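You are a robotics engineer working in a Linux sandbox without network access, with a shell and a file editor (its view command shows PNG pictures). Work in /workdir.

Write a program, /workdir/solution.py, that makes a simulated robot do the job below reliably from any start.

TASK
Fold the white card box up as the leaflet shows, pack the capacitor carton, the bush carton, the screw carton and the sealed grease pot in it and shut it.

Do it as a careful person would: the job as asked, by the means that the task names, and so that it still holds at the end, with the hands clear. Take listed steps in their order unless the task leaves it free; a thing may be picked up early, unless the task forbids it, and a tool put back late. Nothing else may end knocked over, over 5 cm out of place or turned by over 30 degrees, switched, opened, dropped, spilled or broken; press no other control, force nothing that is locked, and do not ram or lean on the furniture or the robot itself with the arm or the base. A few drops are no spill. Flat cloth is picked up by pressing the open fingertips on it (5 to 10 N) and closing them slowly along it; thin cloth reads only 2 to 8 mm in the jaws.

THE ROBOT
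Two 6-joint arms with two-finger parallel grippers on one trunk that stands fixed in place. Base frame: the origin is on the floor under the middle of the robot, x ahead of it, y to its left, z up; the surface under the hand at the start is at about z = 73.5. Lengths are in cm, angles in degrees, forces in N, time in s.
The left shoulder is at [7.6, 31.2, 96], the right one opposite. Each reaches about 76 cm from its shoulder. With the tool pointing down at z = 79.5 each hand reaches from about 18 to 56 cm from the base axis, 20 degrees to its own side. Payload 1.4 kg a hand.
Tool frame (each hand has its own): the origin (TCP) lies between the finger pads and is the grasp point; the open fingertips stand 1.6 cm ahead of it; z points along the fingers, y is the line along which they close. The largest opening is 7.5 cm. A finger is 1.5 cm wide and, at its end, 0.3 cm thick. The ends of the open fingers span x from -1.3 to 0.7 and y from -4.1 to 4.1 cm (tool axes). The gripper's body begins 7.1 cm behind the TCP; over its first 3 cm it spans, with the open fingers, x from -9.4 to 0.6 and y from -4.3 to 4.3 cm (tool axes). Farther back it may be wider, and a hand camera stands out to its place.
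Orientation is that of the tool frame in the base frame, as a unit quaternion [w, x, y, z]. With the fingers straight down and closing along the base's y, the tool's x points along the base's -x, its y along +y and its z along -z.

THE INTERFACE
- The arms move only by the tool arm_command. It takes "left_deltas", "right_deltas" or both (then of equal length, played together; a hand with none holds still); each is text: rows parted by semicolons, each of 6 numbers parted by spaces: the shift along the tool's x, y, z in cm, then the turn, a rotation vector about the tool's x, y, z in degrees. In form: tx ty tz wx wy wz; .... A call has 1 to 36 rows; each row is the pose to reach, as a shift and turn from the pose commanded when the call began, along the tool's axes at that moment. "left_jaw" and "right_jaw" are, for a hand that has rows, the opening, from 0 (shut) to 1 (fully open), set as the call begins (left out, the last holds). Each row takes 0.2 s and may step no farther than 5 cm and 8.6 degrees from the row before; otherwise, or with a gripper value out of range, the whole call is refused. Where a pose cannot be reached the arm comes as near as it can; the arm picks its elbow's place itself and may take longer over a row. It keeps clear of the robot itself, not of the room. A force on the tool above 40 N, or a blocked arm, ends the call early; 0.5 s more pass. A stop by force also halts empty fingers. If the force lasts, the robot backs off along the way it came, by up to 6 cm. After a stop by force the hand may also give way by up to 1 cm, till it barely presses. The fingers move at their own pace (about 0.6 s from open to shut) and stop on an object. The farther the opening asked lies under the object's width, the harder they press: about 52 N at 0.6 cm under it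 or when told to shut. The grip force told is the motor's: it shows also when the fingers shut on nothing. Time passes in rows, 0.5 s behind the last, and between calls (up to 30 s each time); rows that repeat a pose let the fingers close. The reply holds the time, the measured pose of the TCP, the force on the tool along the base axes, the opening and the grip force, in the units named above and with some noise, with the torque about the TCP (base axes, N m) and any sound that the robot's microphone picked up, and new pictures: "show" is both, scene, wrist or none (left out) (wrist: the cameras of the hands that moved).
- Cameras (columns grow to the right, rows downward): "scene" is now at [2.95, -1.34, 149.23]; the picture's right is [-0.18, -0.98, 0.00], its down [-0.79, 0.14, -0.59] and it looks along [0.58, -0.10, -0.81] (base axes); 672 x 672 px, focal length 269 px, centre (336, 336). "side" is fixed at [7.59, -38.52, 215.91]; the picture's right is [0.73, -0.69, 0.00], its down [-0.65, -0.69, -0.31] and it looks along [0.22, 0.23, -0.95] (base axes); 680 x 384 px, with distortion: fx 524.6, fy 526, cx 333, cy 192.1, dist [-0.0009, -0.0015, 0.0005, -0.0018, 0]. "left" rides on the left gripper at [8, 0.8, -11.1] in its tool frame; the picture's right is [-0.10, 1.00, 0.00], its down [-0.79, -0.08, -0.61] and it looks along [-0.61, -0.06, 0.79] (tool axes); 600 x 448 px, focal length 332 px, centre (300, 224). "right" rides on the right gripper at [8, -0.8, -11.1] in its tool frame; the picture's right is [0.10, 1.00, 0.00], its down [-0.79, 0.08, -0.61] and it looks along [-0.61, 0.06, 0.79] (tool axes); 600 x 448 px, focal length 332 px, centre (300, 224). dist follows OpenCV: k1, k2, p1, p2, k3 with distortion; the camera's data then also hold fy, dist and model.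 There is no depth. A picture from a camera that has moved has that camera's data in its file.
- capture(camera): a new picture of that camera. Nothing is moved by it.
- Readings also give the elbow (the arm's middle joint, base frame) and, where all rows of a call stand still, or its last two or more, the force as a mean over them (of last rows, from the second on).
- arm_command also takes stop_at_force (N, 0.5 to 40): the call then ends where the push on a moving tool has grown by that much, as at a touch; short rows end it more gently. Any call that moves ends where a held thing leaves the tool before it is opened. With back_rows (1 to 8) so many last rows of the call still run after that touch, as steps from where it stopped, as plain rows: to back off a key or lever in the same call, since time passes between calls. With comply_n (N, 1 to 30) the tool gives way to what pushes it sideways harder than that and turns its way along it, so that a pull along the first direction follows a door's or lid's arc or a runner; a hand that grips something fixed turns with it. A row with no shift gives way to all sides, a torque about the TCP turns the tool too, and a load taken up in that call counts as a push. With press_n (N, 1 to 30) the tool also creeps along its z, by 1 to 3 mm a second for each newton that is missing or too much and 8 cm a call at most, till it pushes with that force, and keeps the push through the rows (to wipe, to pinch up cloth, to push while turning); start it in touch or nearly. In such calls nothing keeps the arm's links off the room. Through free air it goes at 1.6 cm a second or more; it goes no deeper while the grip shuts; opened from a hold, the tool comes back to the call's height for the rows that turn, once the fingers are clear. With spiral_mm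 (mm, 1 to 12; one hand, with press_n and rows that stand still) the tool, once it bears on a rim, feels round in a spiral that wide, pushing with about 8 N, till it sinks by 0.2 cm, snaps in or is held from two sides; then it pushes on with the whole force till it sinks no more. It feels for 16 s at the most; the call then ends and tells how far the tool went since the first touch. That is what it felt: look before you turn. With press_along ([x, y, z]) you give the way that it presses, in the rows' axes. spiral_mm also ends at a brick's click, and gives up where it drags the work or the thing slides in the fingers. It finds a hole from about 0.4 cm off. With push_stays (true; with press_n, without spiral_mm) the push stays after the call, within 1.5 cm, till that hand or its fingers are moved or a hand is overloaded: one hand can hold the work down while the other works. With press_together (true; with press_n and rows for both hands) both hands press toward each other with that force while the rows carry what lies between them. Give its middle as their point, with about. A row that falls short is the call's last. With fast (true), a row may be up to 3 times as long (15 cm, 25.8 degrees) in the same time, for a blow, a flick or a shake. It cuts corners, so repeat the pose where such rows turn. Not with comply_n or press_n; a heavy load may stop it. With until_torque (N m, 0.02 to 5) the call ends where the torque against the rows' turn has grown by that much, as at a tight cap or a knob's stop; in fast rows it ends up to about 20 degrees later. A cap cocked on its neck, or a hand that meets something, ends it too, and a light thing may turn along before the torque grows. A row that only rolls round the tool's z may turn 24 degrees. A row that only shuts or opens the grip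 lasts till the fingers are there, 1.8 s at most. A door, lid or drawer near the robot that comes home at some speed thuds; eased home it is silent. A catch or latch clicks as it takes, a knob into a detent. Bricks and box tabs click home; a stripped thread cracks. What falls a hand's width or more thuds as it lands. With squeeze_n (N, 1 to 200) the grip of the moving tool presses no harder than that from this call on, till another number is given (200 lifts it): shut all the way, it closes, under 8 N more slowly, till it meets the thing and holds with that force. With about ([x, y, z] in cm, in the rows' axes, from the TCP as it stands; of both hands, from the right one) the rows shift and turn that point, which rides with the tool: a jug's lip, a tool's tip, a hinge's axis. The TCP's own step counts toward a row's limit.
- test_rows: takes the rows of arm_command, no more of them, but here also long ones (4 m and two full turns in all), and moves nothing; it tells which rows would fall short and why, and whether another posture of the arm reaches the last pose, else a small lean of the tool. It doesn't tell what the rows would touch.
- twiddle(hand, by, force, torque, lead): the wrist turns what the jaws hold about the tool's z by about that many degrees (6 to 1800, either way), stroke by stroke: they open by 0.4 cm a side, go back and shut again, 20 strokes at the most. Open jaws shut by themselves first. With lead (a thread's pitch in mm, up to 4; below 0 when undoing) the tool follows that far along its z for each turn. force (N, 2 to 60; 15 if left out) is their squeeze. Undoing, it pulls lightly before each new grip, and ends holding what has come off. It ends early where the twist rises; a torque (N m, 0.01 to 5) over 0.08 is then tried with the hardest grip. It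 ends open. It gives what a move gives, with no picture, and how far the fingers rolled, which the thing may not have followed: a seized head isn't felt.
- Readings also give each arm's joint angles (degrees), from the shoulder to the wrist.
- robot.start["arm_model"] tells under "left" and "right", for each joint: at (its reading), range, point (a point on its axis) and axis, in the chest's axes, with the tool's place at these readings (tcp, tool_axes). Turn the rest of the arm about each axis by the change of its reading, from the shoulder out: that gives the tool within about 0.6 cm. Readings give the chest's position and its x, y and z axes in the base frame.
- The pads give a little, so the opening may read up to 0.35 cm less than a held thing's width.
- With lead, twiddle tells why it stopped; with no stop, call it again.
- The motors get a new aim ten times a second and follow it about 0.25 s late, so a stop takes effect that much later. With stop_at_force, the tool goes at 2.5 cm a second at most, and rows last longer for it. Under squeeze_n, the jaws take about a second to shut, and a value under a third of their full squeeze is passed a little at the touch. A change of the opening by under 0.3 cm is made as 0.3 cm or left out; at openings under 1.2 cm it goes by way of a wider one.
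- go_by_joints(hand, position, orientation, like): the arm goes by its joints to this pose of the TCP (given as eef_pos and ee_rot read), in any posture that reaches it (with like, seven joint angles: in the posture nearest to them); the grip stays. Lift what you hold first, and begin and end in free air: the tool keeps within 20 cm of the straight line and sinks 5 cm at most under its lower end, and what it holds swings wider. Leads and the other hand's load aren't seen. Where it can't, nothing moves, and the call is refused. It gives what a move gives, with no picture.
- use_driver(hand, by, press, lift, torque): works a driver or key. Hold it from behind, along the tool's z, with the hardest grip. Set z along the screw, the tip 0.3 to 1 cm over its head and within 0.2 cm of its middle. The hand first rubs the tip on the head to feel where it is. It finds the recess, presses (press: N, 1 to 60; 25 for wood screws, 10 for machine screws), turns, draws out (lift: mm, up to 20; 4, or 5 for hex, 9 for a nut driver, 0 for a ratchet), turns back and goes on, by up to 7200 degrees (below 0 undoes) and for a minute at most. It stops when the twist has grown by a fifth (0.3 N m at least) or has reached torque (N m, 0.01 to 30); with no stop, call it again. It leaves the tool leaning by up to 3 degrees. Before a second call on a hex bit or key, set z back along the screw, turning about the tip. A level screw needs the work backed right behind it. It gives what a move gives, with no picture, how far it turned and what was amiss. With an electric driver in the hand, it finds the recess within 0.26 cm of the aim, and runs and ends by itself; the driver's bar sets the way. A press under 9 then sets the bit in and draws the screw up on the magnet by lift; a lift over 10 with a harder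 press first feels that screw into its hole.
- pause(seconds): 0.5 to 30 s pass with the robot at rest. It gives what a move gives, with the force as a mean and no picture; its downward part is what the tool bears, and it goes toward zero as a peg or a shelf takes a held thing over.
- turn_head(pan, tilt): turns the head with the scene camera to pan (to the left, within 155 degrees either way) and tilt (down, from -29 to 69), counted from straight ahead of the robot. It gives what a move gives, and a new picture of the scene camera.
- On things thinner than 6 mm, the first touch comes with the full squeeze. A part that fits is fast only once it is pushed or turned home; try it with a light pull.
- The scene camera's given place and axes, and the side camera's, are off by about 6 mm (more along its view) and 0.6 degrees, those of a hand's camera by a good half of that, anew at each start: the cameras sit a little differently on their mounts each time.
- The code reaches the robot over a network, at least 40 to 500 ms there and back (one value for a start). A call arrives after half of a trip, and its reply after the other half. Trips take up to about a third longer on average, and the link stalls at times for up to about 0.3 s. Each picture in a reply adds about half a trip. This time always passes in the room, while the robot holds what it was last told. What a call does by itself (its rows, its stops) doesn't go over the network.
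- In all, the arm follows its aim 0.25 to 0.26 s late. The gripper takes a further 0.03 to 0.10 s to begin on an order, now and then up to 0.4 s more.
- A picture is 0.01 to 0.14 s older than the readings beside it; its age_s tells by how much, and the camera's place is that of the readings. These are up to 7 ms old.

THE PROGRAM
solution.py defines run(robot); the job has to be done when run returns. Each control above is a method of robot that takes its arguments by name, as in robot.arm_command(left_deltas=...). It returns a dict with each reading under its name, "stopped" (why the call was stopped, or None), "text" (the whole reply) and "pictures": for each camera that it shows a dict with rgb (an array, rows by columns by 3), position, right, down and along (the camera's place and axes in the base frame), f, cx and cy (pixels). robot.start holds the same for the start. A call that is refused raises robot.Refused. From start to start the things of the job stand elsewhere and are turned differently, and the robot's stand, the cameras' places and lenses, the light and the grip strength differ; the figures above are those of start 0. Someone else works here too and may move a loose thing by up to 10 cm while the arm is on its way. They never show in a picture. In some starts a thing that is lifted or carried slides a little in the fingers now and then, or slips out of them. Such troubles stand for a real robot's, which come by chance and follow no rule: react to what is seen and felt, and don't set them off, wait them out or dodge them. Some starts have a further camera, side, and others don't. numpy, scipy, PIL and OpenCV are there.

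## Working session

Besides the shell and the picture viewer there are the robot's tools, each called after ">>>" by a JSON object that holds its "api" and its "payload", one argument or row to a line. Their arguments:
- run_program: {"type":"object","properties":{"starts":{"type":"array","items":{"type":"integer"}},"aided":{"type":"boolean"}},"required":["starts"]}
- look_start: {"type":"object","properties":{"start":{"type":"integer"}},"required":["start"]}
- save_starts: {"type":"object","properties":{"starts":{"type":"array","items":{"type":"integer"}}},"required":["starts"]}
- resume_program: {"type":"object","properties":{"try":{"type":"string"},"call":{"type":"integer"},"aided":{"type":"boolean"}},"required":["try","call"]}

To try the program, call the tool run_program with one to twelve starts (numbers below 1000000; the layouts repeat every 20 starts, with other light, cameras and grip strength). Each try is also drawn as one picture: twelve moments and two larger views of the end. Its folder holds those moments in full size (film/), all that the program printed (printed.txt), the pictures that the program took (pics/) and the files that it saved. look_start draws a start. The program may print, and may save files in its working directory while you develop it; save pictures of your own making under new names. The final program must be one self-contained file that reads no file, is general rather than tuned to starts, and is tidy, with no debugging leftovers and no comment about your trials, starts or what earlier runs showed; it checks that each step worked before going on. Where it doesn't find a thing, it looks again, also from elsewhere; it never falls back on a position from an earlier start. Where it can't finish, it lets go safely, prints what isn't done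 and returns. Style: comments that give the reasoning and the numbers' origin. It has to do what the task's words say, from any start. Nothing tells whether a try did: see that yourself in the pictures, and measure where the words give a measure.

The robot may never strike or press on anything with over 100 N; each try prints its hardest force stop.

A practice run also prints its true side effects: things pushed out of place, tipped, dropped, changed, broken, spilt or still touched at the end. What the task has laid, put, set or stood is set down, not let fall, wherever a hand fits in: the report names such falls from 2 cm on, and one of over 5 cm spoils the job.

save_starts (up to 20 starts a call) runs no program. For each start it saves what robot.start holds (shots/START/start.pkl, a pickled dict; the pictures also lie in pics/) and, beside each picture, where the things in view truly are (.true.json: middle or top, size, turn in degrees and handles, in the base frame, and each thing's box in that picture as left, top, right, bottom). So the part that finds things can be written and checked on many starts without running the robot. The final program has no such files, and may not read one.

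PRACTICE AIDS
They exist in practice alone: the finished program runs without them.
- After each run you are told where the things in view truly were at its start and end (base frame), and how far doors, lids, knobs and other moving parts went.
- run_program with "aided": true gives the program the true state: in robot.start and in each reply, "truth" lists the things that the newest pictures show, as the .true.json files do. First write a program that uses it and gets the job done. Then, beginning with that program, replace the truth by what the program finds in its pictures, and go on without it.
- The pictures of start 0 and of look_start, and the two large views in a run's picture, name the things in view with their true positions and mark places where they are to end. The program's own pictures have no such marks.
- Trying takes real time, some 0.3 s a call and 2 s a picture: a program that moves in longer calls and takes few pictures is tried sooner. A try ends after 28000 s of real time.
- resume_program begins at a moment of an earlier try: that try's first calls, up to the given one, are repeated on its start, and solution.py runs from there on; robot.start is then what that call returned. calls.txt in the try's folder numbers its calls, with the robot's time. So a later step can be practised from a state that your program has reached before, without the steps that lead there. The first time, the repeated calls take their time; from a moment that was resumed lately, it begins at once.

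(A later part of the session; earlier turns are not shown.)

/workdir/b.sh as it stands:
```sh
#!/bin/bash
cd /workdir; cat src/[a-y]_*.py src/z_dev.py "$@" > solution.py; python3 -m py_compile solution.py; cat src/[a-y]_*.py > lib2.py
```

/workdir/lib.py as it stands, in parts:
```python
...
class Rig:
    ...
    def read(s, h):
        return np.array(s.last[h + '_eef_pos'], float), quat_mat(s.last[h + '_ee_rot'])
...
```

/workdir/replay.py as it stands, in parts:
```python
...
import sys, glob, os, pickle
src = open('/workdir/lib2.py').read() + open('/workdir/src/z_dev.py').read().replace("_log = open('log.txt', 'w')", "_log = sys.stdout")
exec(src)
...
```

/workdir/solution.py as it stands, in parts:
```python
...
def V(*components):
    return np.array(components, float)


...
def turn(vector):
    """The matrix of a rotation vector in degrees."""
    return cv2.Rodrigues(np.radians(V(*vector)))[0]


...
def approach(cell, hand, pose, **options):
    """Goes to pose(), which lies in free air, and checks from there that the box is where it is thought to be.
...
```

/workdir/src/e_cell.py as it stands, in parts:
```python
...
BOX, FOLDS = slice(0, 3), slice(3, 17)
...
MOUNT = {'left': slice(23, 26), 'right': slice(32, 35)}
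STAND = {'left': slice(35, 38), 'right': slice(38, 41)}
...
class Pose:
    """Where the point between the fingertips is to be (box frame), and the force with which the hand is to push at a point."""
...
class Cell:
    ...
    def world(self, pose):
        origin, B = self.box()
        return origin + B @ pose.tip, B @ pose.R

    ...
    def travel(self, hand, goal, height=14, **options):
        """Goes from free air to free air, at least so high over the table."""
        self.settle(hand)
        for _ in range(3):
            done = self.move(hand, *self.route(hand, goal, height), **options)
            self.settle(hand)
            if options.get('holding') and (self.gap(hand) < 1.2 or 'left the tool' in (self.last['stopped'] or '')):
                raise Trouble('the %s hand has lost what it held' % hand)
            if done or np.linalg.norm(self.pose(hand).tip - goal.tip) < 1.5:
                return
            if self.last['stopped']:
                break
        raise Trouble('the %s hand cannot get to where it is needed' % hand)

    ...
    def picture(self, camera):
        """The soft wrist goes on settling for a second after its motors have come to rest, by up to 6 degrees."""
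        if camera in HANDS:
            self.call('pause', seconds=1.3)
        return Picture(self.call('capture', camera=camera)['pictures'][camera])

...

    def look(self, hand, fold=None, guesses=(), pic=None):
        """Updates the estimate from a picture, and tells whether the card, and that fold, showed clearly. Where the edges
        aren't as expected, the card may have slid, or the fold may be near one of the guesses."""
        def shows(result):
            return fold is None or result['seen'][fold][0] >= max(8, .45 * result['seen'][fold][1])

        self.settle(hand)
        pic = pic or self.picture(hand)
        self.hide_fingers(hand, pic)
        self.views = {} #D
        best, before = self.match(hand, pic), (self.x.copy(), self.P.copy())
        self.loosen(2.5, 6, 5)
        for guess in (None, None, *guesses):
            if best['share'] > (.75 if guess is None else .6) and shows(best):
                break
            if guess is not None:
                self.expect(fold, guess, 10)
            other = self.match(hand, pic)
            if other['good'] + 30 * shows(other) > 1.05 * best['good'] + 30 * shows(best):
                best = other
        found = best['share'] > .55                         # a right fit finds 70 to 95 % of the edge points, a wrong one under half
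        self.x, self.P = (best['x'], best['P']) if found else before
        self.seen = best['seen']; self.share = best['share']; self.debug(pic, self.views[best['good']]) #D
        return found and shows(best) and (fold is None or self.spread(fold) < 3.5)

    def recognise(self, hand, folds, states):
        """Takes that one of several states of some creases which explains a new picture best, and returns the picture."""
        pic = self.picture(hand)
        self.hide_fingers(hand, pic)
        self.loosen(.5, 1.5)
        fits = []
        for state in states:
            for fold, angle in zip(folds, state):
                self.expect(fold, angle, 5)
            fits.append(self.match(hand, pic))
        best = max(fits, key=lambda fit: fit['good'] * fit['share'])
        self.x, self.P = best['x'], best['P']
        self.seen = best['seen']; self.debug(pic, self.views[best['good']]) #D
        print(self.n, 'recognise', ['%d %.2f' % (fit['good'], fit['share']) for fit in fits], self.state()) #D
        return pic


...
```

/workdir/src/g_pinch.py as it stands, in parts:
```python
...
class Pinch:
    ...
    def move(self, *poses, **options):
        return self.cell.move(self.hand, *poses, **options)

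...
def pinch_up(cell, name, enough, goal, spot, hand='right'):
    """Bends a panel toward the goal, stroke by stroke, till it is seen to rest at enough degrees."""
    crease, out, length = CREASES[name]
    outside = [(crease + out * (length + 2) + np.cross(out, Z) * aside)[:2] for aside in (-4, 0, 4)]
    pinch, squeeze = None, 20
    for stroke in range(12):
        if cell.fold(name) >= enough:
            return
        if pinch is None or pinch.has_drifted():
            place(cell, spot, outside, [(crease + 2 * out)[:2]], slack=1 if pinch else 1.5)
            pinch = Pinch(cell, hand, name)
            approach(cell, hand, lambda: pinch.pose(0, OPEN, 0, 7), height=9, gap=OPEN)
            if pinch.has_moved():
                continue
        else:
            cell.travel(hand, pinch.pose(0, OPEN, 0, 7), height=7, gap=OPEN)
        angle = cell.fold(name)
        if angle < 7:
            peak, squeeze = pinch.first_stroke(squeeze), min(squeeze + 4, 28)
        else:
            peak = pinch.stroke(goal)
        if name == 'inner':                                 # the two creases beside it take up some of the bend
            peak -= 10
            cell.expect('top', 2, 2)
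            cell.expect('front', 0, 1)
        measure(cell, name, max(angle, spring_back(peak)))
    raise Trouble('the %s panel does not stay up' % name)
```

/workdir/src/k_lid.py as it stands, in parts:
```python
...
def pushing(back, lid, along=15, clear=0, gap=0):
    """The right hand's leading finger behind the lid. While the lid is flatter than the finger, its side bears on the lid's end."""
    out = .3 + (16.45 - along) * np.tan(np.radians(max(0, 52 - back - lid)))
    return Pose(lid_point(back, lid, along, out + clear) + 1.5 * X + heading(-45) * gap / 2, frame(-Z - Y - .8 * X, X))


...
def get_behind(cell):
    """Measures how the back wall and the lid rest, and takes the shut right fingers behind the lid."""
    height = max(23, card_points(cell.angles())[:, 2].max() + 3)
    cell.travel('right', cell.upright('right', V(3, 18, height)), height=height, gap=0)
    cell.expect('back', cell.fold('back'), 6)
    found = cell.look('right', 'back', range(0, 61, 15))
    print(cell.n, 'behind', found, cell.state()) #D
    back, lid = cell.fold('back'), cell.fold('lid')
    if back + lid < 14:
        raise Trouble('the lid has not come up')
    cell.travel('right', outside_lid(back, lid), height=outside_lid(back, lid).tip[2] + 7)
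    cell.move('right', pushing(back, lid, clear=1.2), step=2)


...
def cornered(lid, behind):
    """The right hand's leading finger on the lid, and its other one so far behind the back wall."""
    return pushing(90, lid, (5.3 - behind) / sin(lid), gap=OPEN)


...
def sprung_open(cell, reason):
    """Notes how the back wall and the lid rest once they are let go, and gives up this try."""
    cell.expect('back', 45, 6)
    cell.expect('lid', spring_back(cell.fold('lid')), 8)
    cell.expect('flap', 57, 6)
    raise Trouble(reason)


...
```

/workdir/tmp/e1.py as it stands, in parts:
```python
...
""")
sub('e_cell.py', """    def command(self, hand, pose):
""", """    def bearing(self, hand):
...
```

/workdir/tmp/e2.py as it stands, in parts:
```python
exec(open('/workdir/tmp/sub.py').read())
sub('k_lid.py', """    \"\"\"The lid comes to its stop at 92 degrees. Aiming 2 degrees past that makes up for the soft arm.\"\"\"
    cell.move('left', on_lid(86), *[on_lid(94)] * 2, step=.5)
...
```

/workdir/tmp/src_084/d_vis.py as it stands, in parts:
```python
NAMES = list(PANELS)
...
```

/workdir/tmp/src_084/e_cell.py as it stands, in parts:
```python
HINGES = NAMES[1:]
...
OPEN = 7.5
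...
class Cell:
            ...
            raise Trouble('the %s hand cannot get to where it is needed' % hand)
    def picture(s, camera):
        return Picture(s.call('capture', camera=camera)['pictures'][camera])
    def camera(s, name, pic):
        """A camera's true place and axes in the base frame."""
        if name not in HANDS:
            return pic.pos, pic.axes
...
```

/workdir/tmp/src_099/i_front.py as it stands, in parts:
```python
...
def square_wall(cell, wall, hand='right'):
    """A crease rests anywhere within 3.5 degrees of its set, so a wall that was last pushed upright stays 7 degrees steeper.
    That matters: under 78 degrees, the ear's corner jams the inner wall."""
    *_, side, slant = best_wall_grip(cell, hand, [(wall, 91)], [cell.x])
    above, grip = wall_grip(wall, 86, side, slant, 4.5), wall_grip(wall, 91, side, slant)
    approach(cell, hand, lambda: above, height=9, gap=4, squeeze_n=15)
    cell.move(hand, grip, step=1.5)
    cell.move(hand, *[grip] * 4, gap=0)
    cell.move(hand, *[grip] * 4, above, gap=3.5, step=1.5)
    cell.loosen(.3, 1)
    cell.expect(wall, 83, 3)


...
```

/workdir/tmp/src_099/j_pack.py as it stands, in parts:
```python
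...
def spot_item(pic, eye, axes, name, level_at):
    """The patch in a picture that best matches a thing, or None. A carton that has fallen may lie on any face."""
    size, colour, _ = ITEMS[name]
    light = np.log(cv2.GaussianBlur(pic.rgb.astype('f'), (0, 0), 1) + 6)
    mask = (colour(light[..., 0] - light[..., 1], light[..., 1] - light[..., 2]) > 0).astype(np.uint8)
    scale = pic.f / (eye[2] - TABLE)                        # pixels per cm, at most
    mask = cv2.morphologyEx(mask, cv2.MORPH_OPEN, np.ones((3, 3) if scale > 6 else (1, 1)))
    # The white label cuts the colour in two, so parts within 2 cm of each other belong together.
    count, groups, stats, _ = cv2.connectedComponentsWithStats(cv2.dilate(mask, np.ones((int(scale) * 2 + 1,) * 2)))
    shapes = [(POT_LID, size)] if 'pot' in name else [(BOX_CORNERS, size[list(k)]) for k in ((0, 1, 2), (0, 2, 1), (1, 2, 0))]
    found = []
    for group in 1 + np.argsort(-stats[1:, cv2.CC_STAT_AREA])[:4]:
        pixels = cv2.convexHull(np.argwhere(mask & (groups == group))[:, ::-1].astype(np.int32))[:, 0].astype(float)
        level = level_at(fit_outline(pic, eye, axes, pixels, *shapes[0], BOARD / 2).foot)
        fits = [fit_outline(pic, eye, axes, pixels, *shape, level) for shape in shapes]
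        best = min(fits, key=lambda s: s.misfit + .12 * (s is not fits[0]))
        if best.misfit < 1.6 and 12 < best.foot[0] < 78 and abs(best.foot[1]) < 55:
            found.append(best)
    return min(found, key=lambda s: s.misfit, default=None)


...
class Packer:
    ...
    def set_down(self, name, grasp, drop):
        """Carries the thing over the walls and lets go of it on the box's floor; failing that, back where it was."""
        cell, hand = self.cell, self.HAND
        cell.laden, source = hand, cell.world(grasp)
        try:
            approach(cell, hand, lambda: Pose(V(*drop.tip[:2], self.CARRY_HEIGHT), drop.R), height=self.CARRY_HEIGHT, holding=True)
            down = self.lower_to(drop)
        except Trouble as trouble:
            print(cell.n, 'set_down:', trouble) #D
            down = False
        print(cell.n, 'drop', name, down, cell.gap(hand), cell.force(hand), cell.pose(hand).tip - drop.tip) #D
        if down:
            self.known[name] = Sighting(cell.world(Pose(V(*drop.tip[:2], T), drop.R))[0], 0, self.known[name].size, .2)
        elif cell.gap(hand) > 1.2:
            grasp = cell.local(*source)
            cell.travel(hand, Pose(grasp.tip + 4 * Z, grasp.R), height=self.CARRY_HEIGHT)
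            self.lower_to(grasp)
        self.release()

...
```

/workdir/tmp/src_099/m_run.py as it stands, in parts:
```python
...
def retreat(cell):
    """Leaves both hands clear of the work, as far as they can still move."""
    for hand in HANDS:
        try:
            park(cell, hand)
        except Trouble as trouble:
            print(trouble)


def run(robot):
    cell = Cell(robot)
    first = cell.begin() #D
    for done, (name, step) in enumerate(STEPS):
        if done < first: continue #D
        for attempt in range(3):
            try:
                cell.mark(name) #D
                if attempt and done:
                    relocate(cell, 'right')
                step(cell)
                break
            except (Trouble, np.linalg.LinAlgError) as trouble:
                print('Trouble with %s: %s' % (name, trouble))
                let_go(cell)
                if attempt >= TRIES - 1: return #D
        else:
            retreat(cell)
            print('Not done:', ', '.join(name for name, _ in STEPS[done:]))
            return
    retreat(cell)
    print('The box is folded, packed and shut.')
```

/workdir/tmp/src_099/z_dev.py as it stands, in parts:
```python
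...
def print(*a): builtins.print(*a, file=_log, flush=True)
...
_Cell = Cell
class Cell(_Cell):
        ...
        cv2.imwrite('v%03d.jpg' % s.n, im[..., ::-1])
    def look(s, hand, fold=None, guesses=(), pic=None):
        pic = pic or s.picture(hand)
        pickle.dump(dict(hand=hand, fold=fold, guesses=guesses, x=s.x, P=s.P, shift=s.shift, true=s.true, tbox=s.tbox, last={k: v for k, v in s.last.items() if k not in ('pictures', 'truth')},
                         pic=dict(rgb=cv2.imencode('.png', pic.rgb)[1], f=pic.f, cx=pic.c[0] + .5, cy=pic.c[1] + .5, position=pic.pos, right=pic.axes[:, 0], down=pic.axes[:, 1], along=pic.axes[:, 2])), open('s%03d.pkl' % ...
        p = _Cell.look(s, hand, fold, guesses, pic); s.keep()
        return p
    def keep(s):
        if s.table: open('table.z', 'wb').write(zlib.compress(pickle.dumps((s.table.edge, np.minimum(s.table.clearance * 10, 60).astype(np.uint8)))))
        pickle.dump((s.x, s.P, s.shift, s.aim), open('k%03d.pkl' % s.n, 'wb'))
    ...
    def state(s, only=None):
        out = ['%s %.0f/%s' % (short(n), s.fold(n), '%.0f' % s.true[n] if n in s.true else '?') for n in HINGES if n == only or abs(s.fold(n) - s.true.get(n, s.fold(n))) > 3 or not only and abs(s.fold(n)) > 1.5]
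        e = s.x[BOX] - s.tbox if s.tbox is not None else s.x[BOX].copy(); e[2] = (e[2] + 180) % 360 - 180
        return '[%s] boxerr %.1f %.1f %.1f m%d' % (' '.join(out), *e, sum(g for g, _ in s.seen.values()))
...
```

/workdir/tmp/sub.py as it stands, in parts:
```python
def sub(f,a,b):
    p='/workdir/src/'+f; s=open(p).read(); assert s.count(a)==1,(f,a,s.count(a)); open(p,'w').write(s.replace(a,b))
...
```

```bash
cd /workdir && cat > tmp/e3.py <<'EOF'
exec(open('/workdir/tmp/sub.py').read())
sub('e_cell.py', "def look(self, hand, fold=None, guesses=(), pic=None):", "def look(self, hand, fold=None, guesses=()):")
sub('e_cell.py', "        pic = pic or self.picture(hand)\n", "        pic = self.picture(hand)\n")
sub('k_lid.py', """    found = cell.look('right', 'back', range(0, 61, 15))
    print(cell.n, 'behind', found, cell.state()) #D
""", """    cell.look('right', 'back', range(0, 61, 15))
    print(cell.n, 'behind', cell.state()) #D
""")
sub('j_pack.py', """        except Trouble as trouble:
            print(cell.n, 'set_down:', trouble) #D
""", """        except Trouble:
            print(cell.n, 'set_down failed') #D
""")
sub('m_run.py', "            except (Trouble, np.linalg.LinAlgError) as trouble:\n", "            except (Trouble, ValueError, cv2.error) as trouble:     # a useless picture may upset the arithmetic as well\n")
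sub('z_dev.py', """    def look(s, hand, fold=None, guesses=(), pic=None):
        pic = pic or s.picture(hand)
        pickle.dump(dict(hand=hand, fold=fold, guesses=guesses, x=s.x, P=s.P,""", """    def picture(s, camera):
        s.lastpic = _Cell.picture(s, camera); return s.lastpic
    def look(s, hand, fold=None, guesses=()):
        x, P = s.x.copy(), s.P.copy(); p = _Cell.look(s, hand, fold, guesses); s.keep(); pic = s.lastpic
        pickle.dump(dict(hand=hand, fold=fold, guesses=guesses, x=x, P=P,""")
sub('z_dev.py', """        p = _Cell.look(s, hand, fold, guesses, pic); s.keep()
""", "")
EOF
python3 tmp/e3.py && cat > final.sh <<'EOF'
#!/bin/bash
# builds the final solution.py: the sources without the lines marked #D and without z_dev
cd /workdir; python3 - <<'P'
import glob, re
text = ''.join(open(f).read() for f in sorted(glob.glob('src/[a-y]_*.py')))
text = '\n'.join(l for l in text.split('\n') if not l.rstrip().endswith('#D'))
text = re.sub(r'\n{4,}', '\n\n\n', text).rstrip() + '\n'
open('final.py', 'w').write(text)
P
python3 -m py_compile final.py && cp final.py solution.py
EOF
chmod +x final.sh && ./final.sh && wc solution.py && awk 'length>130' solution.py | wc -l; awk '{ if (length>m) m=length } END {print m}' solution.py; python3 -m pyflakes solution.py 2>&1 | head; python3 - <<'EOF'
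import ast,re,collections
src=open('/workdir/solution.py').read(); t=ast.parse(src)
words=collections.Counter(re.findall(r'[A-Za-z_]\w*',src))
for n in ast.walk(t):
    if isinstance(n,(ast.FunctionDef,ast.ClassDef)) and words[n.name]<2: print('unused def',n.name)
    if isinstance(n,ast.FunctionDef):
        st={x.id for x in ast.walk(n) if isinstance(x,ast.Name) and isinstance(x.ctx,ast.Store)}|{a.arg for a in n.args.args}
        ld={x.id for x in ast.walk(n) if isinstance(x,ast.Name) and isinstance(x.ctx,ast.Load)}
        u=st-ld-{'_','self'}
        if u: print(n.name,'unused',u)
for n in t.body:
    if isinstance(n,ast.Assign):
        for x in ast.walk(n.targets[0]):
            if isinstance(x,ast.Name) and words[x.id]<2: print('unused global',x.id)
st={x.attr for x in ast.walk(t) if isinstance(x,ast.Attribute) and isinstance(x.ctx,ast.Store)}
ld={x.attr for x in ast.walk(t) if isinstance(x,ast.Attribute) and isinstance(x.ctx,ast.Load)}
print('attrs stored never read',st-ld)
import builtins
defined={x.id for x in ast.walk(t) if isinstance(x,ast.Name) and isinstance(x.ctx,ast.Store)}|{n.name for n in ast.walk(t) if isinstance(n,(ast.FunctionDef,ast.ClassDef))}|{a.arg for n in ast.walk(t) if isinstance(n,ast.arguments) for a in n.args+[n.vararg,n.kwarg] if a}|set(dir(builtins))|{'re','cv2','np','Rotation'}|{n.name for n in ast.walk(t) if isinstance(n,ast.ExceptHandler)}
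print('undefined',{x.id for x in ast.walk(t) if isinstance(x,ast.Name)}-defined)
meth={n.name for n in ast.walk(t) if isinstance(n,ast.FunctionDef)}
print('cell attrs unknown',{x.attr for x in ast.walk(t) if isinstance(x,ast.Attribute) and isinstance(x.value,ast.Name) and x.value.id in('cell','self')}-meth-st)
EOF
grep -n "print" solution.py
```

```text
  1989  13751 102504 solution.py
15
146
python3.13: No module named pyflakes
pinch_up unused {'stroke'}
fold_ears unused {'attempt'}
spot_item unused {'count'}
unused def run
attrs stored never read set()
undefined set()
cell attrs unknown {'GRIP_HEIGHT', 'CARRY_HEIGHT', 'HAND', 'SQUEEZE'}
1969:            print(trouble)
1982:                print('Trouble with %s: %s' % (name, trouble))
1986:            print('Not done:', ', '.join(name for name, _ in STEPS[done:]))
1989:    print('The box is folded, packed and shut.')
```

```bash
cd /workdir && for f in src/[a-y]_*.py; do awk -v f=$f 'length>130 && !/#D$/ {print f": "$0}' $f; done
```

```text
src/d_vis.py:     blue, warm = (cv2.remap(layer, line[..., 0], line[..., 1], cv2.INTER_LINEAR, borderValue=np.nan) for layer in (pic.blue, pic.warm))
src/d_vis.py:     return z, np.linalg.inv(H[best]), {name: (int(good[panels == k].sum()), int((panels == k).sum())) for k, name in enumerate(NAMES)}
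src/e_cell.py:         """Fits the estimate to a picture of the hand's camera. Each joint also gets a little play that holds for this picture only."""
src/e_cell.py:             return B.T @ (t + x[STAND[hand]] + Q @ eye - origin), B.T @ Q @ turn(x[MOUNT[hand]]) @ axes, dict(zip(HINGES, x[FOLDS]))
src/e_cell.py:         found = best['share'] > .55                         # a right fit finds 70 to 95 % of the edge points, a wrong one under half
src/g_pinch.py:         """If the fingertip is a few millimetres off, leaning drives it down till the robot stops. The next stroke allows for that."""
src/i_front.py:     for name, angle in (('front', 90), ('top', 80), ('inner', 180), ('near', 89), ('far', 89), ('near front', 90), ('far front', 90)):
src/i_front.py:     if cell.fold('front') > 25:                             # a try that failed has left it flat, hooked, sprung back or nearly home
src/j_pack.py:             if new and old and new.misfit > max(old.misfit, .2) and np.linalg.norm(new.foot - old.foot) < 1 + min(2 * new.misfit, 1.6):
src/j_pack.py:             approach(cell, hand, lambda: Pose(V(*drop.tip[:2], self.CARRY_HEIGHT), drop.R), height=self.CARRY_HEIGHT, holding=True)
src/k_lid.py:     """The right hand's leading finger behind the lid. While the lid is flatter than the finger, its side bears on the lid's end."""
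src/k_lid.py:     cell.move('right', *[pushing(*step, gap=OPEN) for step in ((84, 10, 10.5), (90, 12, 10), (90, 19, 9.3), (90, 26, 8.5), (90, 33, 7.5))],
src/k_lid.py:     cell.move('right', *[cornered(*step) for step in ((40, .5), (42, .7), (48, .6), (53, .2), (58, 0), (63, -.1), (68, -.3), (68, -.3))], step=.5)
src/m_run.py: STEPS = (('finding the card', survey), ('the side walls', fold_side_walls), ('the ears', fold_ears), ('the front wall', fold_front),
src/m_run.py:          ('creasing the wings and the flap', crease_lid), ('the back wall', raise_back), ('packing', pack_all), ('shutting the lid', shut_box))
```

```bash
cd /workdir && cat > tmp/e4.py <<'EOF'
exec(open('/workdir/tmp/sub.py').read())
sub('d_vis.py', """    blue, warm = (cv2.remap(layer, line[..., 0], line[..., 1], cv2.INTER_LINEAR, borderValue=np.nan) for layer in (pic.blue, pic.warm))
""", """    blue, warm = (cv2.remap(layer, line[..., 0], line[..., 1], cv2.INTER_LINEAR, borderValue=np.nan)
                  for layer in (pic.blue, pic.warm))
""")
sub('d_vis.py', """    return z, np.linalg.inv(H[best]), {name: (int(good[panels == k].sum()), int((panels == k).sum())) for k, name in enumerate(NAMES)}
""", """    seen = {name: (int(good[panels == k].sum()), int((panels == k).sum())) for k, name in enumerate(NAMES)}
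    return z, np.linalg.inv(H[best]), seen
""")
sub('e_cell.py', "Each joint also gets a little play that holds for this picture only.", "Each joint also gets a little play for this picture only.")
sub('e_cell.py', """            return B.T @ (t + x[STAND[hand]] + Q @ eye - origin), B.T @ Q @ turn(x[MOUNT[hand]]) @ axes, dict(zip(HINGES, x[FOLDS]))
""", """            return (B.T @ (t + x[STAND[hand]] + Q @ eye - origin), B.T @ Q @ turn(x[MOUNT[hand]]) @ axes,
                    dict(zip(HINGES, x[FOLDS])))
""")
sub('e_cell.py', "# a right fit finds 70 to 95 % of the edge points, a wrong one under half", "# a right fit finds 70 to 95 % of the edges, a wrong one under half")
sub('g_pinch.py', "If the fingertip is a few millimetres off, leaning drives it down till the robot stops. The next stroke allows for that.", "Leaning drives a fingertip that is some millimetres off down till the robot stops. The next stroke allows for that.")
sub('g_pinch.py', "    for stroke in range(12):", "    for _ in range(12):")
sub('h_ears.py', "    for attempt in range(3):\n        todo", "    for _ in range(3):\n        todo")
sub('j_pack.py', "    count, groups, stats, _ = cv2", "    _, groups, stats, _ = cv2")
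sub('i_front.py', """    for name, angle in (('front', 90), ('top', 80), ('inner', 180), ('near', 89), ('far', 89), ('near front', 90), ('far front', 90)):
""", """    for name, angle in (('front', 90), ('top', 80), ('inner', 180), ('near', 89), ('far', 89),
                        ('near front', 90), ('far front', 90)):
""")
sub('i_front.py', "# a try that failed has left it flat, hooked, sprung back or nearly home", "# an attempt may have left it flat, hooked, sprung back or nearly home")
sub('j_pack.py', """            if new and old and new.misfit > max(old.misfit, .2) and np.linalg.norm(new.foot - old.foot) < 1 + min(2 * new.misfit, 1.6):
""", """            if (new and old and new.misfit > max(old.misfit, .2)
                    and np.linalg.norm(new.foot - old.foot) < 1 + min(2 * new.misfit, 1.6)):
""")
sub('j_pack.py', """        cell.laden, source = hand, cell.world(grasp)
""", """        cell.laden, source = hand, cell.world(grasp)
        above = Pose(V(*drop.tip[:2], self.CARRY_HEIGHT), drop.R)
""")
sub('j_pack.py', "approach(cell, hand, lambda: Pose(V(*drop.tip[:2], self.CARRY_HEIGHT), drop.R), height", "approach(cell, hand, lambda: above, height")
sub('k_lid.py', "The right hand's leading finger behind the lid. While the lid is flatter than the finger, its side bears on the lid's end.", "The right hand's leading finger behind the lid. While the lid is flatter than the finger, its end bears on the finger.")
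sub('k_lid.py', """    cell.move('right', *[pushing(*step, gap=OPEN) for step in ((84, 10, 10.5), (90, 12, 10), (90, 19, 9.3), (90, 26, 8.5), (90, 33, 7.5))],
""", """    steps = (84, 10, 10.5), (90, 12, 10), (90, 19, 9.3), (90, 26, 8.5), (90, 33, 7.5)
    cell.move('right', *[pushing(*step, gap=OPEN) for step in steps],
""")
sub('k_lid.py', """    cell.move('right', *[cornered(*step) for step in ((40, .5), (42, .7), (48, .6), (53, .2), (58, 0), (63, -.1), (68, -.3), (68, -.3))], step=.5)
""", """    steps = (40, .5), (42, .7), (48, .6), (53, .2), (58, 0), (63, -.1), (68, -.3), (68, -.3)
    cell.move('right', *[cornered(*step) for step in steps], step=.5)
""")
sub('k_lid.py', "and gives up this try.", "and gives up this attempt.")
sub('m_run.py', """STEPS = (('finding the card', survey), ('the side walls', fold_side_walls), ('the ears', fold_ears), ('the front wall', fold_front),
         ('creasing the wings and the flap', crease_lid), ('the back wall', raise_back), ('packing', pack_all), ('shutting the lid', shut_box))
""", """STEPS = (('finding the card', survey), ('the side walls', fold_side_walls), ('the ears', fold_ears),
         ('the front wall', fold_front), ('creasing the wings and the flap', crease_lid), ('the back wall', raise_back),
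         ('packing', pack_all), ('shutting the lid', shut_box))
""")
EOF
python3 tmp/e4.py && grep -n "approach(cell" src/*.py | cut -c1-150; ./final.sh; awk 'length>130' solution.py; tail -50 solution.py
```

```text
src/f_place.py:54:def approach(cell, hand, pose, **options):
src/f_place.py:183:    approach(cell, hand, lambda: above, height=9, gap=4, squeeze_n=20)
src/f_place.py:233:        approach(cell, 'right', lambda: cell.upright('right', V(4, 2, 12)), height=10, gap=OPEN)
src/g_pinch.py:154:            approach(cell, hand, lambda: pinch.pose(0, OPEN, 0, 7), height=9, gap=OPEN)
src/h_ears.py:28:    approach(cell, hand, lambda: Pose(pose.tip + 8 * Z, pose.R), gap=0)
src/i_front.py:15:    approach(cell, hand, lambda: above, height=9, gap=4, squeeze_n=15)
src/j_pack.py:240:            approach(cell, hand, lambda: above, height=self.CARRY_HEIGHT, holding=True)
src/k_lid.py:48:    approach(cell, 'left', lambda: front_pose(V(0, -8.33, 8)), height=10, gap=3.5, squeeze_n=30)


# ---------------------------------------------------------------------------------------------------------------------
# The job
# ---------------------------------------------------------------------------------------------------------------------

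def pack_all(cell):
    """Ends with a look at all four things together, since one may have been pushed while the next was set down."""
    to_packing_place(cell, 2.5)
    packer = Packer(cell)
    for name in ITEMS:
        packer.pack(name)
    seen = packer.look_at(cell.x[BOX], 13)
    for name in ITEMS:
        if name not in seen or not packer.is_packed(name):
            packer.pack(name)


STEPS = (('finding the card', survey), ('the side walls', fold_side_walls), ('the ears', fold_ears),
         ('the front wall', fold_front), ('creasing the wings and the flap', crease_lid), ('the back wall', raise_back),
         ('packing', pack_all), ('shutting the lid', shut_box))


def retreat(cell):
    """Leaves both hands clear of the work, as far as they can still move."""
    for hand in HANDS:
        try:
            park(cell, hand)
        except Trouble as trouble:
            print(trouble)


def run(robot):
    cell = Cell(robot)
    for done, (name, step) in enumerate(STEPS):
        for attempt in range(3):
            try:
                if attempt and done:
                    relocate(cell, 'right')
                step(cell)
                break
            except (Trouble, ValueError, cv2.error) as trouble:     # a useless picture may upset the arithmetic as well
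                print('Trouble with %s: %s' % (name, trouble))
                let_go(cell)
        else:
            retreat(cell)
            print('Not done:', ', '.join(name for name, _ in STEPS[done:]))
            return
    retreat(cell)
    print('The box is folded, packed and shut.')
```

>>> {"api": "run_program", "payload": {
  "starts": [200,201,202,203,204,205,206,207,208,209,210,211]
}}

```text
start 200: the program ran to its end; ended at 1543 s after 779 calls; force stops 0; side effects: none; picture: runs/103_start200/film.png
truly, at the start (base frame, cm): white card box middle [50.9, -21.1, 73.6], turned 151.0 degrees; capacitor carton middle [58.7, 26.7, 75.8], turned -54.0 degrees; white card box inside top [50.8, -21.2, 73.8], turned 151.0 degrees; bush carton middle [58.0, 17.5, 75.7], turned -54.0 degrees; screw carton middle [49.8, 20.3, 75.6], turned -54.0 degrees; sealed grease pot middle [49.8, 11.7, 75.7], turned -54.0 degrees; white card box right side middle [40.6, -15.3, 73.6], turned to 0.0 degrees (shut 90.0, open 0.0); white card box right front ear middle [46.1, -5.5, 73.6], turned to -0.0 degrees (shut 90.0, open 0.0); white card box right back ear middle [35.1, -25.1, 73.6], turned to 0.0 degrees (shut 90.0, open 0.0); spares board middle [54.7, 19.5, 74.1], turned -54.0 degrees; white card box front wall middle [56.4, -11.2, 73.6], turned to -0.0 degrees (shut 90.0, open 0.0); white card box back wall middle [45.4, -30.9, 73.6], turned to -0.0 degrees (shut 90.0, open 0.0); white card box right lid wing middle [30.5, -35.4, 73.6], turned to 0.0 degrees (shut 90.0, open 0.0); white card box wall top middle [57.9, -8.6, 73.6], turned to -0.0 degrees (shut 90.0, open 0.0); white card box inner wall middle [59.3, -6.0, 73.6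], turned to -0.0 degrees (shut 90.0, open 0.0); white card box lid middle [40.1, -40.4, 73.6], turned to -0.0 degrees (shut 90.0, open 0.0)
truly, at the end (base frame, cm): white card box middle [41.9, -6.2, 73.6], turned -177.0 degrees; capacitor carton middle [37.8, -4.0, 74.9], turned 168.0 degrees; bush carton middle [38.6, -10.5, 74.8], turned -12.0 degrees; screw carton middle [46.1, -3.4, 74.7], turned -87.0 degrees; sealed grease pot middle [45.2, -9.8, 74.9], turned -61.0 degrees; white card box right back ear middle [36.1, -14.8, 76.3], turned to 89.6 degrees (shut 90.0, open 0.0); white card box back wall middle [42.4, -15.0, 76.3], turned to 87.6 degrees (shut 90.0, open 0.0)
truly, parts that move: white card box right side turns from 90 (shut) to 0 (open) degrees: 0 at the start, 0 to 142.4 on the way, 89.3 at the end; white card box right front ear turns from 90 (shut) to 0 (open) degrees: -0 at the start, -15.7 to 164.7 on the way, 89.6 at the end; white card box right back ear turns from 90 (shut) to 0 (open) degrees: 0 at the start, -15.7 to 167.2 on the way, 89.6 at the end; white card box front wall turns from 90 (shut) to 0 (open) degrees: -0 at the start, -0.3 to 90.6 on the way, 89.6 at the end; white card box back wall turns from 90 (shut) to 0 (open) degrees: -0 at the start, -1 to 90.5 on the way, 87.6 at the end; white card box right lid wing turns from 90 (shut) to 0 (open) degrees: 0 at the start, 0 to 160 on the way, 89.5 at the end; white card box wall top turns from 90 (shut) to 0 (open) degrees: -0 at the start, -0.1 to 82 on the way, 78.7 at the end; white card box inner wall turns from 90 (shut) to 0 (open) degrees: -0 at the start, -0 to 126.3 on the way, 100.3 at the end
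The box is folded, packed and shut.

start 201: the program ran to its end; ended at 1376 s after 684 calls; force stops 0; side effects: none; picture: runs/103_start201/film.png
truly, at the start (base frame, cm): white card box middle [37.6, -16.0, 73.6], turned 172.0 degrees; capacitor carton middle [46.7, 17.5, 75.8], turned -127.0 degrees; white card box inside top [37.5, -16.1, 73.8], turned 172.0 degrees; bush carton middle [37.7, 15.5, 75.7], turned -127.0 degrees; screw carton middle [37.9, 24.1, 75.6], turned -127.0 degrees; sealed grease pot middle [29.7, 21.5, 75.7], turned -127.0 degrees; spares board middle [38.6, 19.2, 74.1], turned -127.0 degrees; white card box inner wall middle [40.0, 1.1, 73.6], turned to -0.0 degrees (shut 90.0, open 0.0); white card box right side middle [25.9, -14.3, 73.6], turned to -0.0 degrees (shut 90.0, open 0.0); white card box right front ear middle [27.4, -3.2, 73.6], turned to -0.0 degrees (shut 90.0, open 0.0); white card box wall top middle [39.6, -1.8, 73.6], turned to -0.0 degrees (shut 90.0, open 0.0); white card box front wall middle [39.1, -4.8, 73.6], turned to -0.0 degrees (shut 90.0, open 0.0); white card box right back ear middle [24.3, -25.5, 73.6], turned to 0.0 degrees (shut 90.0, open 0.0); white card box back wall middle [36.0, -27.2, 73.6], turned to -0.0 degrees (shut 90.0, open 0.0); white card box left front ear middle [50.8, -6.5, 73.6], turned to -0.0 degrees (shut 90.0, open 0.0); white card box left side middle [49.3, -17.6, 73.6], turned to 0.0 degrees (shut 90.0, open 0.0)
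truly, at the end (base frame, cm): white card box middle [39.4, -8.6, 73.6], turned -176.0 degrees; capacitor carton middle [35.2, -6.3, 74.9], turned 154.0 degrees; white card box inside top [39.4, -8.8, 73.8], turned -176.0 degrees; bush carton middle [35.6, -13.1, 74.8], turned 169.0 degrees; screw carton middle [43.5, -5.5, 74.7], turned 95.0 degrees; sealed grease pot middle [42.8, -12.2, 74.9], turned -108.0 degrees; white card box right back ear middle [33.7, -17.3, 76.3], turned to 89.7 degrees (shut 90.0, open 0.0); spares board middle [38.6, 19.2, 74.1], turned -127.0 degrees; white card box back wall middle [39.9, -17.3, 76.3], turned to 87.7 degrees (shut 90.0, open 0.0); white card box left back ear middle [46.1, -16.5, 76.3], turned to 89.7 degrees (shut 90.0, open 0.0); white card box right lid wing middle [30.8, -9.5, 76.8], turned to 92.3 degrees (shut 90.0, open 0.0)
truly, parts that move: white card box inner wall turns from 90 (shut) to 0 (open) degrees: -0 at the start, -0 to 125.4 on the way, 101.2 at the end; white card box right side turns from 90 (shut) to 0 (open) degrees: -0 at the start, -0 to 144.2 on the way, 89.4 at the end; white card box right front ear turns from 90 (shut) to 0 (open) degrees: -0 at the start, -16.6 to 166 on the way, 89.6 at the end; white card box wall top turns from 90 (shut) to 0 (open) degrees: -0 at the start, -0.6 to 81.6 on the way, 77.9 at the end; white card box front wall turns from 90 (shut) to 0 (open) degrees: -0 at the start, -0.1 to 90.5 on the way, 89.6 at the end; white card box right back ear turns from 90 (shut) to 0 (open) degrees: 0 at the start, -16.7 to 166.7 on the way, 89.7 at the end; white card box back wall turns from 90 (shut) to 0 (open) degrees: -0 at the start, -1.6 to 90.5 on the way,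 87.7 at the end; white card box left front ear turns from 90 (shut) to 0 (open) degrees: -0 at the start, -24.9 to 164.4 on the way, 89.6 at the end
The box is folded, packed and shut.

start 202: the program ran to its end; ended at 1333 s after 750 calls; force stops 1, the hardest at 40 N; side effects: none; picture: runs/103_start202/film.png
truly, at the start (base frame, cm): white card box middle [47.4, -18.6, 73.6], turned -168.0 degrees; capacitor carton middle [50.1, 13.9, 75.8], turned 177.0 degrees; white card box inside top [47.4, -18.8, 73.8], turned -168.0 degrees; bush carton middle [43.4, 20.2, 75.7], turned 177.0 degrees; screw carton middle [50.6, 24.9, 75.6], turned 177.0 degrees; sealed grease pot middle [43.9, 30.2, 75.7], turned 177.0 degrees; white card box right front ear middle [33.5, -10.0, 73.6], turned to -0.0 degrees (shut 90.0, open 0.0); white card box right side middle [35.8, -21.0, 73.6], turned to 0.0 degrees (shut 90.0, open 0.0); white card box front wall middle [45.0, -7.5, 73.6], turned to -0.0 degrees (shut 90.0, open 0.0); white card box wall top middle [44.4, -4.6, 73.6], turned to -0.0 degrees (shut 90.0, open 0.0); white card box inner wall middle [43.8, -1.7, 73.6], turned to -0.0 degrees (shut 90.0, open 0.0); white card box right back ear middle [38.2, -32.1, 73.6], turned to 0.0 degrees (shut 90.0, open 0.0); white card box left front ear middle [56.6, -5.2, 73.6], turned to -0.0 degrees (shut 90.0, open 0.0); white card box back wall middle [49.7, -29.7, 73.6], turned to -0.0 degrees (shut 90.0, open 0.0); white card box left side middle [58.9, -16.2, 73.6], turned to 0.0 degrees (shut 90.0, open 0.0); white card box right lid wing middle [41.5, -42.8, 73.6], turned to 0.0 degrees (shut 90.0, open 0.0)
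truly, at the end (base frame, cm): white card box middle [38.9, -8.3, 73.6], turned -177.0 degrees; capacitor carton middle [34.8, -5.9, 74.9], turned 153.0 degrees; bush carton middle [35.3, -12.7, 74.8], turned 169.0 degrees; screw carton middle [43.0, -4.9, 74.7], turned 93.0 degrees; sealed grease pot middle [42.7, -11.7, 74.9], turned 178.0 degrees; white card box right back ear middle [33.2, -17.0, 76.3], turned to 89.7 degrees (shut 90.0, open 0.0); white card box back wall middle [39.4, -17.0, 76.3], turned to 87.7 degrees (shut 90.0, open 0.0); spares board middle [47.0, 21.6, 74.1], turned 177.0 degrees; white card box left back ear middle [45.6, -16.2, 76.3], turned to 89.7 degrees (shut 90.0, open 0.0); white card box right lid wing middle [30.2, -9.1, 76.8], turned to 88.0 degrees (shut 90.0, open 0.0); white card box lid middle [39.0, -9.0, 78.9], turned to 92.6 degrees (shut 90.0, open 0.0); white card box right side middle [29.8, -8.8, 76.3], turned to 89.3 degrees (shut 90.0, open 0.0)
truly, parts that move: white card box right front ear turns from 90 (shut) to 0 (open) degrees: -0 at the start, -16.5 to 167.1 on the way, 89.6 at the end; white card box right side turns from 90 (shut) to 0 (open) degrees: 0 at the start, 0 to 144.2 on the way, 89.3 at the end; white card box front wall turns from 90 (shut) to 0 (open) degrees: -0 at the start, -0.2 to 90.6 on the way, 89.6 at the end; white card box wall top turns from 90 (shut) to 0 (open) degrees: -0 at the start, -0.1 to 80.5 on the way, 77 at the end; white card box inner wall turns from 90 (shut) to 0 (open) degrees: -0 at the start, -0 to 124.3 on the way, 102 at the end; white card box right back ear turns from 90 (shut) to 0 (open) degrees: 0 at the start, -16.7 to 167.8 on the way, 89.7 at the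 end; white card box left front ear turns from 90 (shut) to 0 (open) degrees: -0 at the start, -23.7 to 164.5 on the way, 89.6 at the end; white card box back wall turns from 90 (shut) to 0 (open) degrees: -0 at the start, -0.3 to 90.5 on the way, 87.7 at the end
The box is folded, packed and shut.

start 203: the program ran to its end; ended at 1323 s after 720 calls; force stops 1, the hardest at 43 N; side effects: none; picture: runs/103_start203/film.png
truly, at the start (base frame, cm): white card box middle [35.9, -12.2, 73.6], turned 179.0 degrees; capacitor carton middle [47.0, 20.0, 75.8], turned -112.0 degrees; white card box inside top [35.9, -12.4, 73.8], turned 179.0 degrees; bush carton middle [38.8, 15.7, 75.7], turned -112.0 degrees; screw carton middle [36.7, 24.1, 75.6], turned -112.0 degrees; sealed grease pot middle [29.5, 19.4, 75.7], turned -112.0 degrees; white card box right front ear middle [24.2, -0.7, 73.6], turned to -0.0 degrees (shut 90.0, open 0.0); white card box right side middle [24.0, -12.0, 73.6], turned to 0.0 degrees (shut 90.0, open 0.0); white card box front wall middle [36.0, -0.9, 73.6], turned to -0.0 degrees (shut 90.0, open 0.0); white card box wall top middle [36.1, 2.1, 73.6], turned to -0.0 degrees (shut 90.0, open 0.0); white card box inner wall middle [36.1, 5.1, 73.6], turned to -0.0 degrees (shut 90.0, open 0.0); spares board middle [38.7, 19.5, 74.1], turned -112.0 degrees; white card box right back ear middle [23.9, -23.2, 73.6], turned to 0.0 degrees (shut 90.0, open 0.0); white card box left front ear middle [47.8, -1.1, 73.6], turned to -0.0 degrees (shut 90.0, open 0.0); white card box back wall middle [35.7, -23.5, 73.6], turned to -0.0 degrees (shut 90.0, open 0.0); white card box left side middle [47.7, -12.4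, 73.6], turned to 0.0 degrees (shut 90.0, open 0.0)
truly, at the end (base frame, cm): white card box middle [39.3, -8.2, 73.6], turned -178.0 degrees; capacitor carton middle [35.5, -6.3, 74.9], turned -28.0 degrees; white card box inside top [39.3, -8.4, 73.8], turned -178.0 degrees; screw carton middle [43.2, -5.9, 74.7], turned -89.0 degrees; sealed grease pot middle [42.9, -11.3, 74.9], turned 106.0 degrees; white card box right back ear middle [33.4, -16.8, 76.3], turned to 89.8 degrees (shut 90.0, open 0.0); white card box back wall middle [39.6, -17.0, 76.3], turned to 87.7 degrees (shut 90.0, open 0.0); spares board middle [38.7, 19.5, 74.1], turned -112.0 degrees; white card box left back ear middle [45.8, -16.4, 76.3], turned to 89.7 degrees (shut 90.0, open 0.0); white card box right lid wing middle [30.6, -8.9, 76.8], turned to 88.9 degrees (shut 90.0, open 0.0); white card box lid middle [39.4, -8.9, 78.8], turned to 93.1 degrees (shut 90.0, open 0.0)
truly, parts that move: white card box right front ear turns from 90 (shut) to 0 (open) degrees: -0 at the start, -11.1 to 166.7 on the way, 89.6 at the end; white card box right side turns from 90 (shut) to 0 (open) degrees: 0 at the start, 0 to 141.9 on the way, 89.4 at the end; white card box front wall turns from 90 (shut) to 0 (open) degrees: -0 at the start, -0.3 to 90.6 on the way, 89.6 at the end; white card box wall top turns from 90 (shut) to 0 (open) degrees: -0 at the start, -0.3 to 81 on the way, 76.8 at the end; white card box inner wall turns from 90 (shut) to 0 (open) degrees: -0 at the start, -0 to 124.3 on the way, 102.2 at the end; white card box right back ear turns from 90 (shut) to 0 (open) degrees: 0 at the start, -11.3 to 171.1 on the way, 89.8 at the end; white card box left front ear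 turns from 90 (shut) to 0 (open) degrees: -0 at the start, -22 to 161.5 on the way, 89.6 at the end; white card box back wall turns from 90 (shut) to 0 (open) degrees: -0 at the start, -1.9 to 90.5 on the way, 87.7 at the end
The box is folded, packed and shut.

start 204: the program ran to its end; ended at 1662 s after 754 calls; force stops 1, the hardest at 48 N; side effects: none; picture: runs/103_start204/film.png
truly, at the start (base frame, cm): white card box middle [32.1, -14.6, 73.6], turned -179.0 degrees; capacitor carton middle [29.1, 11.8, 75.8], turned 157.0 degrees; white card box inside top [32.1, -14.8, 73.8], turned -179.0 degrees; bush carton middle [25.0, 20.1, 75.7], turned 157.0 degrees; screw carton middle [33.4, 21.9, 75.6], turned 157.0 degrees; sealed grease pot middle [28.9, 29.3, 75.7], turned 157.0 degrees; white card box front wall middle [31.8, -3.3, 73.6], turned to -0.0 degrees (shut 90.0, open 0.0); white card box wall top middle [31.7, -0.3, 73.6], turned to -0.0 degrees (shut 90.0, open 0.0); white card box right front ear middle [20.0, -3.6, 73.6], turned to -0.0 degrees (shut 90.0, open 0.0); white card box inner wall middle [31.7, 2.7, 73.6], turned to -0.0 degrees (shut 90.0, open 0.0); spares board middle [28.8, 20.1, 74.1], turned 157.0 degrees; white card box right side middle [20.3, -14.9, 73.6], turned to 0.0 degrees (shut 90.0, open 0.0); white card box left front ear middle [43.6, -3.1, 73.6], turned to -0.0 degrees (shut 90.0, open 0.0); white card box left side middle [43.9, -14.3, 73.6], turned to 0.0 degrees (shut 90.0, open 0.0); white card box back wall middle [32.4, -25.9, 73.6], turned to -0.0 degrees (shut 90.0, open 0.0); white card box right back ear middle [20.6, -26.1, 73.6], turned to 0.0 degrees (shut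 90.0, open 0.0)
truly, at the end (base frame, cm): white card box middle [38.9, -8.4, 73.6], turned -178.0 degrees; capacitor carton middle [34.8, -6.2, 74.9], turned -75.0 degrees; white card box inside top [38.9, -8.5, 73.8], turned -178.0 degrees; bush carton middle [42.8, -4.8, 74.8], turned 31.0 degrees; screw carton middle [42.1, -11.3, 74.7], turned 75.0 degrees; sealed grease pot middle [34.9, -12.8, 74.9], turned 158.0 degrees; spares board middle [28.8, 20.1, 74.1], turned 157.0 degrees; white card box right back ear middle [32.9, -16.9, 76.3], turned to 89.6 degrees (shut 90.0, open 0.0); white card box back wall middle [39.1, -17.1, 76.3], turned to 87.6 degrees (shut 90.0, open 0.0); white card box left back ear middle [45.3, -16.6, 76.3], turned to 89.6 degrees (shut 90.0, open 0.0); white card box right lid wing middle [30.2, -9.0, 76.9], turned to 90.4 degrees (shut 90.0, open 0.0); white card box lid middle [38.9, -9.1, 79.0], turned to 92.3 degrees (shut 90.0, open 0.0)
truly, parts that move: white card box front wall turns from 90 (shut) to 0 (open) degrees: -0 at the start, -0.1 to 90.6 on the way, 89.6 at the end; white card box wall top turns from 90 (shut) to 0 (open) degrees: -0 at the start, -0.1 to 82.9 on the way, 79.2 at the end; white card box right front ear turns from 90 (shut) to 0 (open) degrees: -0 at the start, -21.3 to 164.7 on the way, 89.6 at the end; white card box inner wall turns from 90 (shut) to 0 (open) degrees: -0 at the start, -0 to 124.7 on the way, 99.9 at the end; white card box right side turns from 90 (shut) to 0 (open) degrees: 0 at the start, 0 to 145.7 on the way, 89.3 at the end; white card box left front ear turns from 90 (shut) to 0 (open) degrees: -0 at the start, -18 to 163.9 on the way, 89.6 at the end; white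 card box left side turns from 90 (shut) to 0 (open) degrees: 0 at the start, 0 to 143.1 on the way, 88.9 at the end; white card box back wall turns from 90 (shut) to 0 (open) degrees: -0 at the start, -1.6 to 90.5 on the way, 87.6 at the end
The box is folded, packed and shut.

start 205: the program ran to its end; ended at 1271 s after 712 calls; force stops 0; side effects: none; picture: runs/103_start205/film.png
truly, at the start (base frame, cm): white card box middle [41.6, -18.5, 73.6], turned -171.0 degrees; capacitor carton middle [58.9, 30.7, 75.8], turned -7.0 degrees; white card box inside top [41.6, -18.7, 73.8], turned -171.0 degrees; bush carton middle [65.2, 24.0, 75.7], turned -7.0 degrees; screw carton middle [57.6, 19.8, 75.6], turned -7.0 degrees; sealed grease pot middle [64.0, 14.0, 75.7], turned -7.0 degrees; white card box right front ear middle [28.1, -9.2, 73.6], turned to -0.0 degrees (shut 90.0, open 0.0); white card box right side middle [29.9, -20.4, 73.6], turned to 0.0 degrees (shut 90.0, open 0.0); white card box front wall middle [39.8, -7.3, 73.6], turned to -0.0 degrees (shut 90.0, open 0.0); white card box wall top middle [39.3, -4.4, 73.6], turned to -0.0 degrees (shut 90.0, open 0.0); white card box inner wall middle [38.9, -1.5, 73.6], turned to -0.0 degrees (shut 90.0, open 0.0); white card box right back ear middle [31.7, -31.5, 73.6], turned to 0.0 degrees (shut 90.0, open 0.0); white card box left front ear middle [51.4, -5.6, 73.6], turned to -0.0 degrees (shut 90.0, open 0.0); white card box back wall middle [43.3, -29.7, 73.6], turned to -0.0 degrees (shut 90.0, open 0.0); white card box left side middle [53.2, -16.7, 73.6], turned to 0.0 degrees (shut 90.0, open 0.0); white card box left back ear middle [55.0, -27.8, 73.6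], turned to 0.0 degrees (shut 90.0, open 0.0)
truly, at the end (base frame, cm): white card box middle [39.5, -8.7, 73.6], turned -178.0 degrees; capacitor carton middle [35.5, -6.7, 74.9], turned -28.0 degrees; white card box inside top [39.5, -8.9, 73.8], turned -178.0 degrees; bush carton middle [35.5, -13.3, 74.8], turned -87.0 degrees; screw carton middle [43.6, -5.9, 74.7], turned -87.0 degrees; sealed grease pot middle [42.8, -12.2, 74.9], turned -79.0 degrees; white card box right back ear middle [33.6, -17.3, 76.3], turned to 89.7 degrees (shut 90.0, open 0.0); white card box back wall middle [39.8, -17.4, 76.3], turned to 87.6 degrees (shut 90.0, open 0.0); white card box left back ear middle [46.1, -16.8, 76.3], turned to 89.7 degrees (shut 90.0, open 0.0); white card box right lid wing middle [30.9, -9.4, 76.9], turned to 92.0 degrees (shut 90.0, open 0.0); white card box lid middle [39.5, -9.4, 79.0], turned to 92.1 degrees (shut 90.0, open 0.0); white card box right side middle [30.3, -9.0, 76.3], turned to 89.3 degrees (shut 90.0, open 0.0)
truly, parts that move: white card box right front ear turns from 90 (shut) to 0 (open) degrees: -0 at the start, -16.9 to 168.3 on the way, 89.6 at the end; white card box right side turns from 90 (shut) to 0 (open) degrees: 0 at the start, 0 to 144.4 on the way, 89.3 at the end; white card box front wall turns from 90 (shut) to 0 (open) degrees: -0 at the start, -0.1 to 90.6 on the way, 89.6 at the end; white card box wall top turns from 90 (shut) to 0 (open) degrees: -0 at the start, -0.8 to 82.1 on the way, 78.6 at the end; white card box inner wall turns from 90 (shut) to 0 (open) degrees: -0 at the start, -0 to 124.5 on the way, 100.4 at the end; white card box right back ear turns from 90 (shut) to 0 (open) degrees: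 0 at the start, -17.1 to 167.4 on the way, 89.7 at the end; white card box left front ear turns from 90 (shut) to 0 (open) degrees: -0 at the start, -22.4 to 162.9 on the way, 89.6 at the end; white card box back wall turns from 90 (shut) to 0 (open) degrees: -0 at the start, -1.3 to 90.5 on the way, 87.6 at the end
The box is folded, packed and shut.

start 206: the program ran to its end; ended at 1384 s after 762 calls; force stops 0; side effects: none; picture: runs/103_start206/film.png
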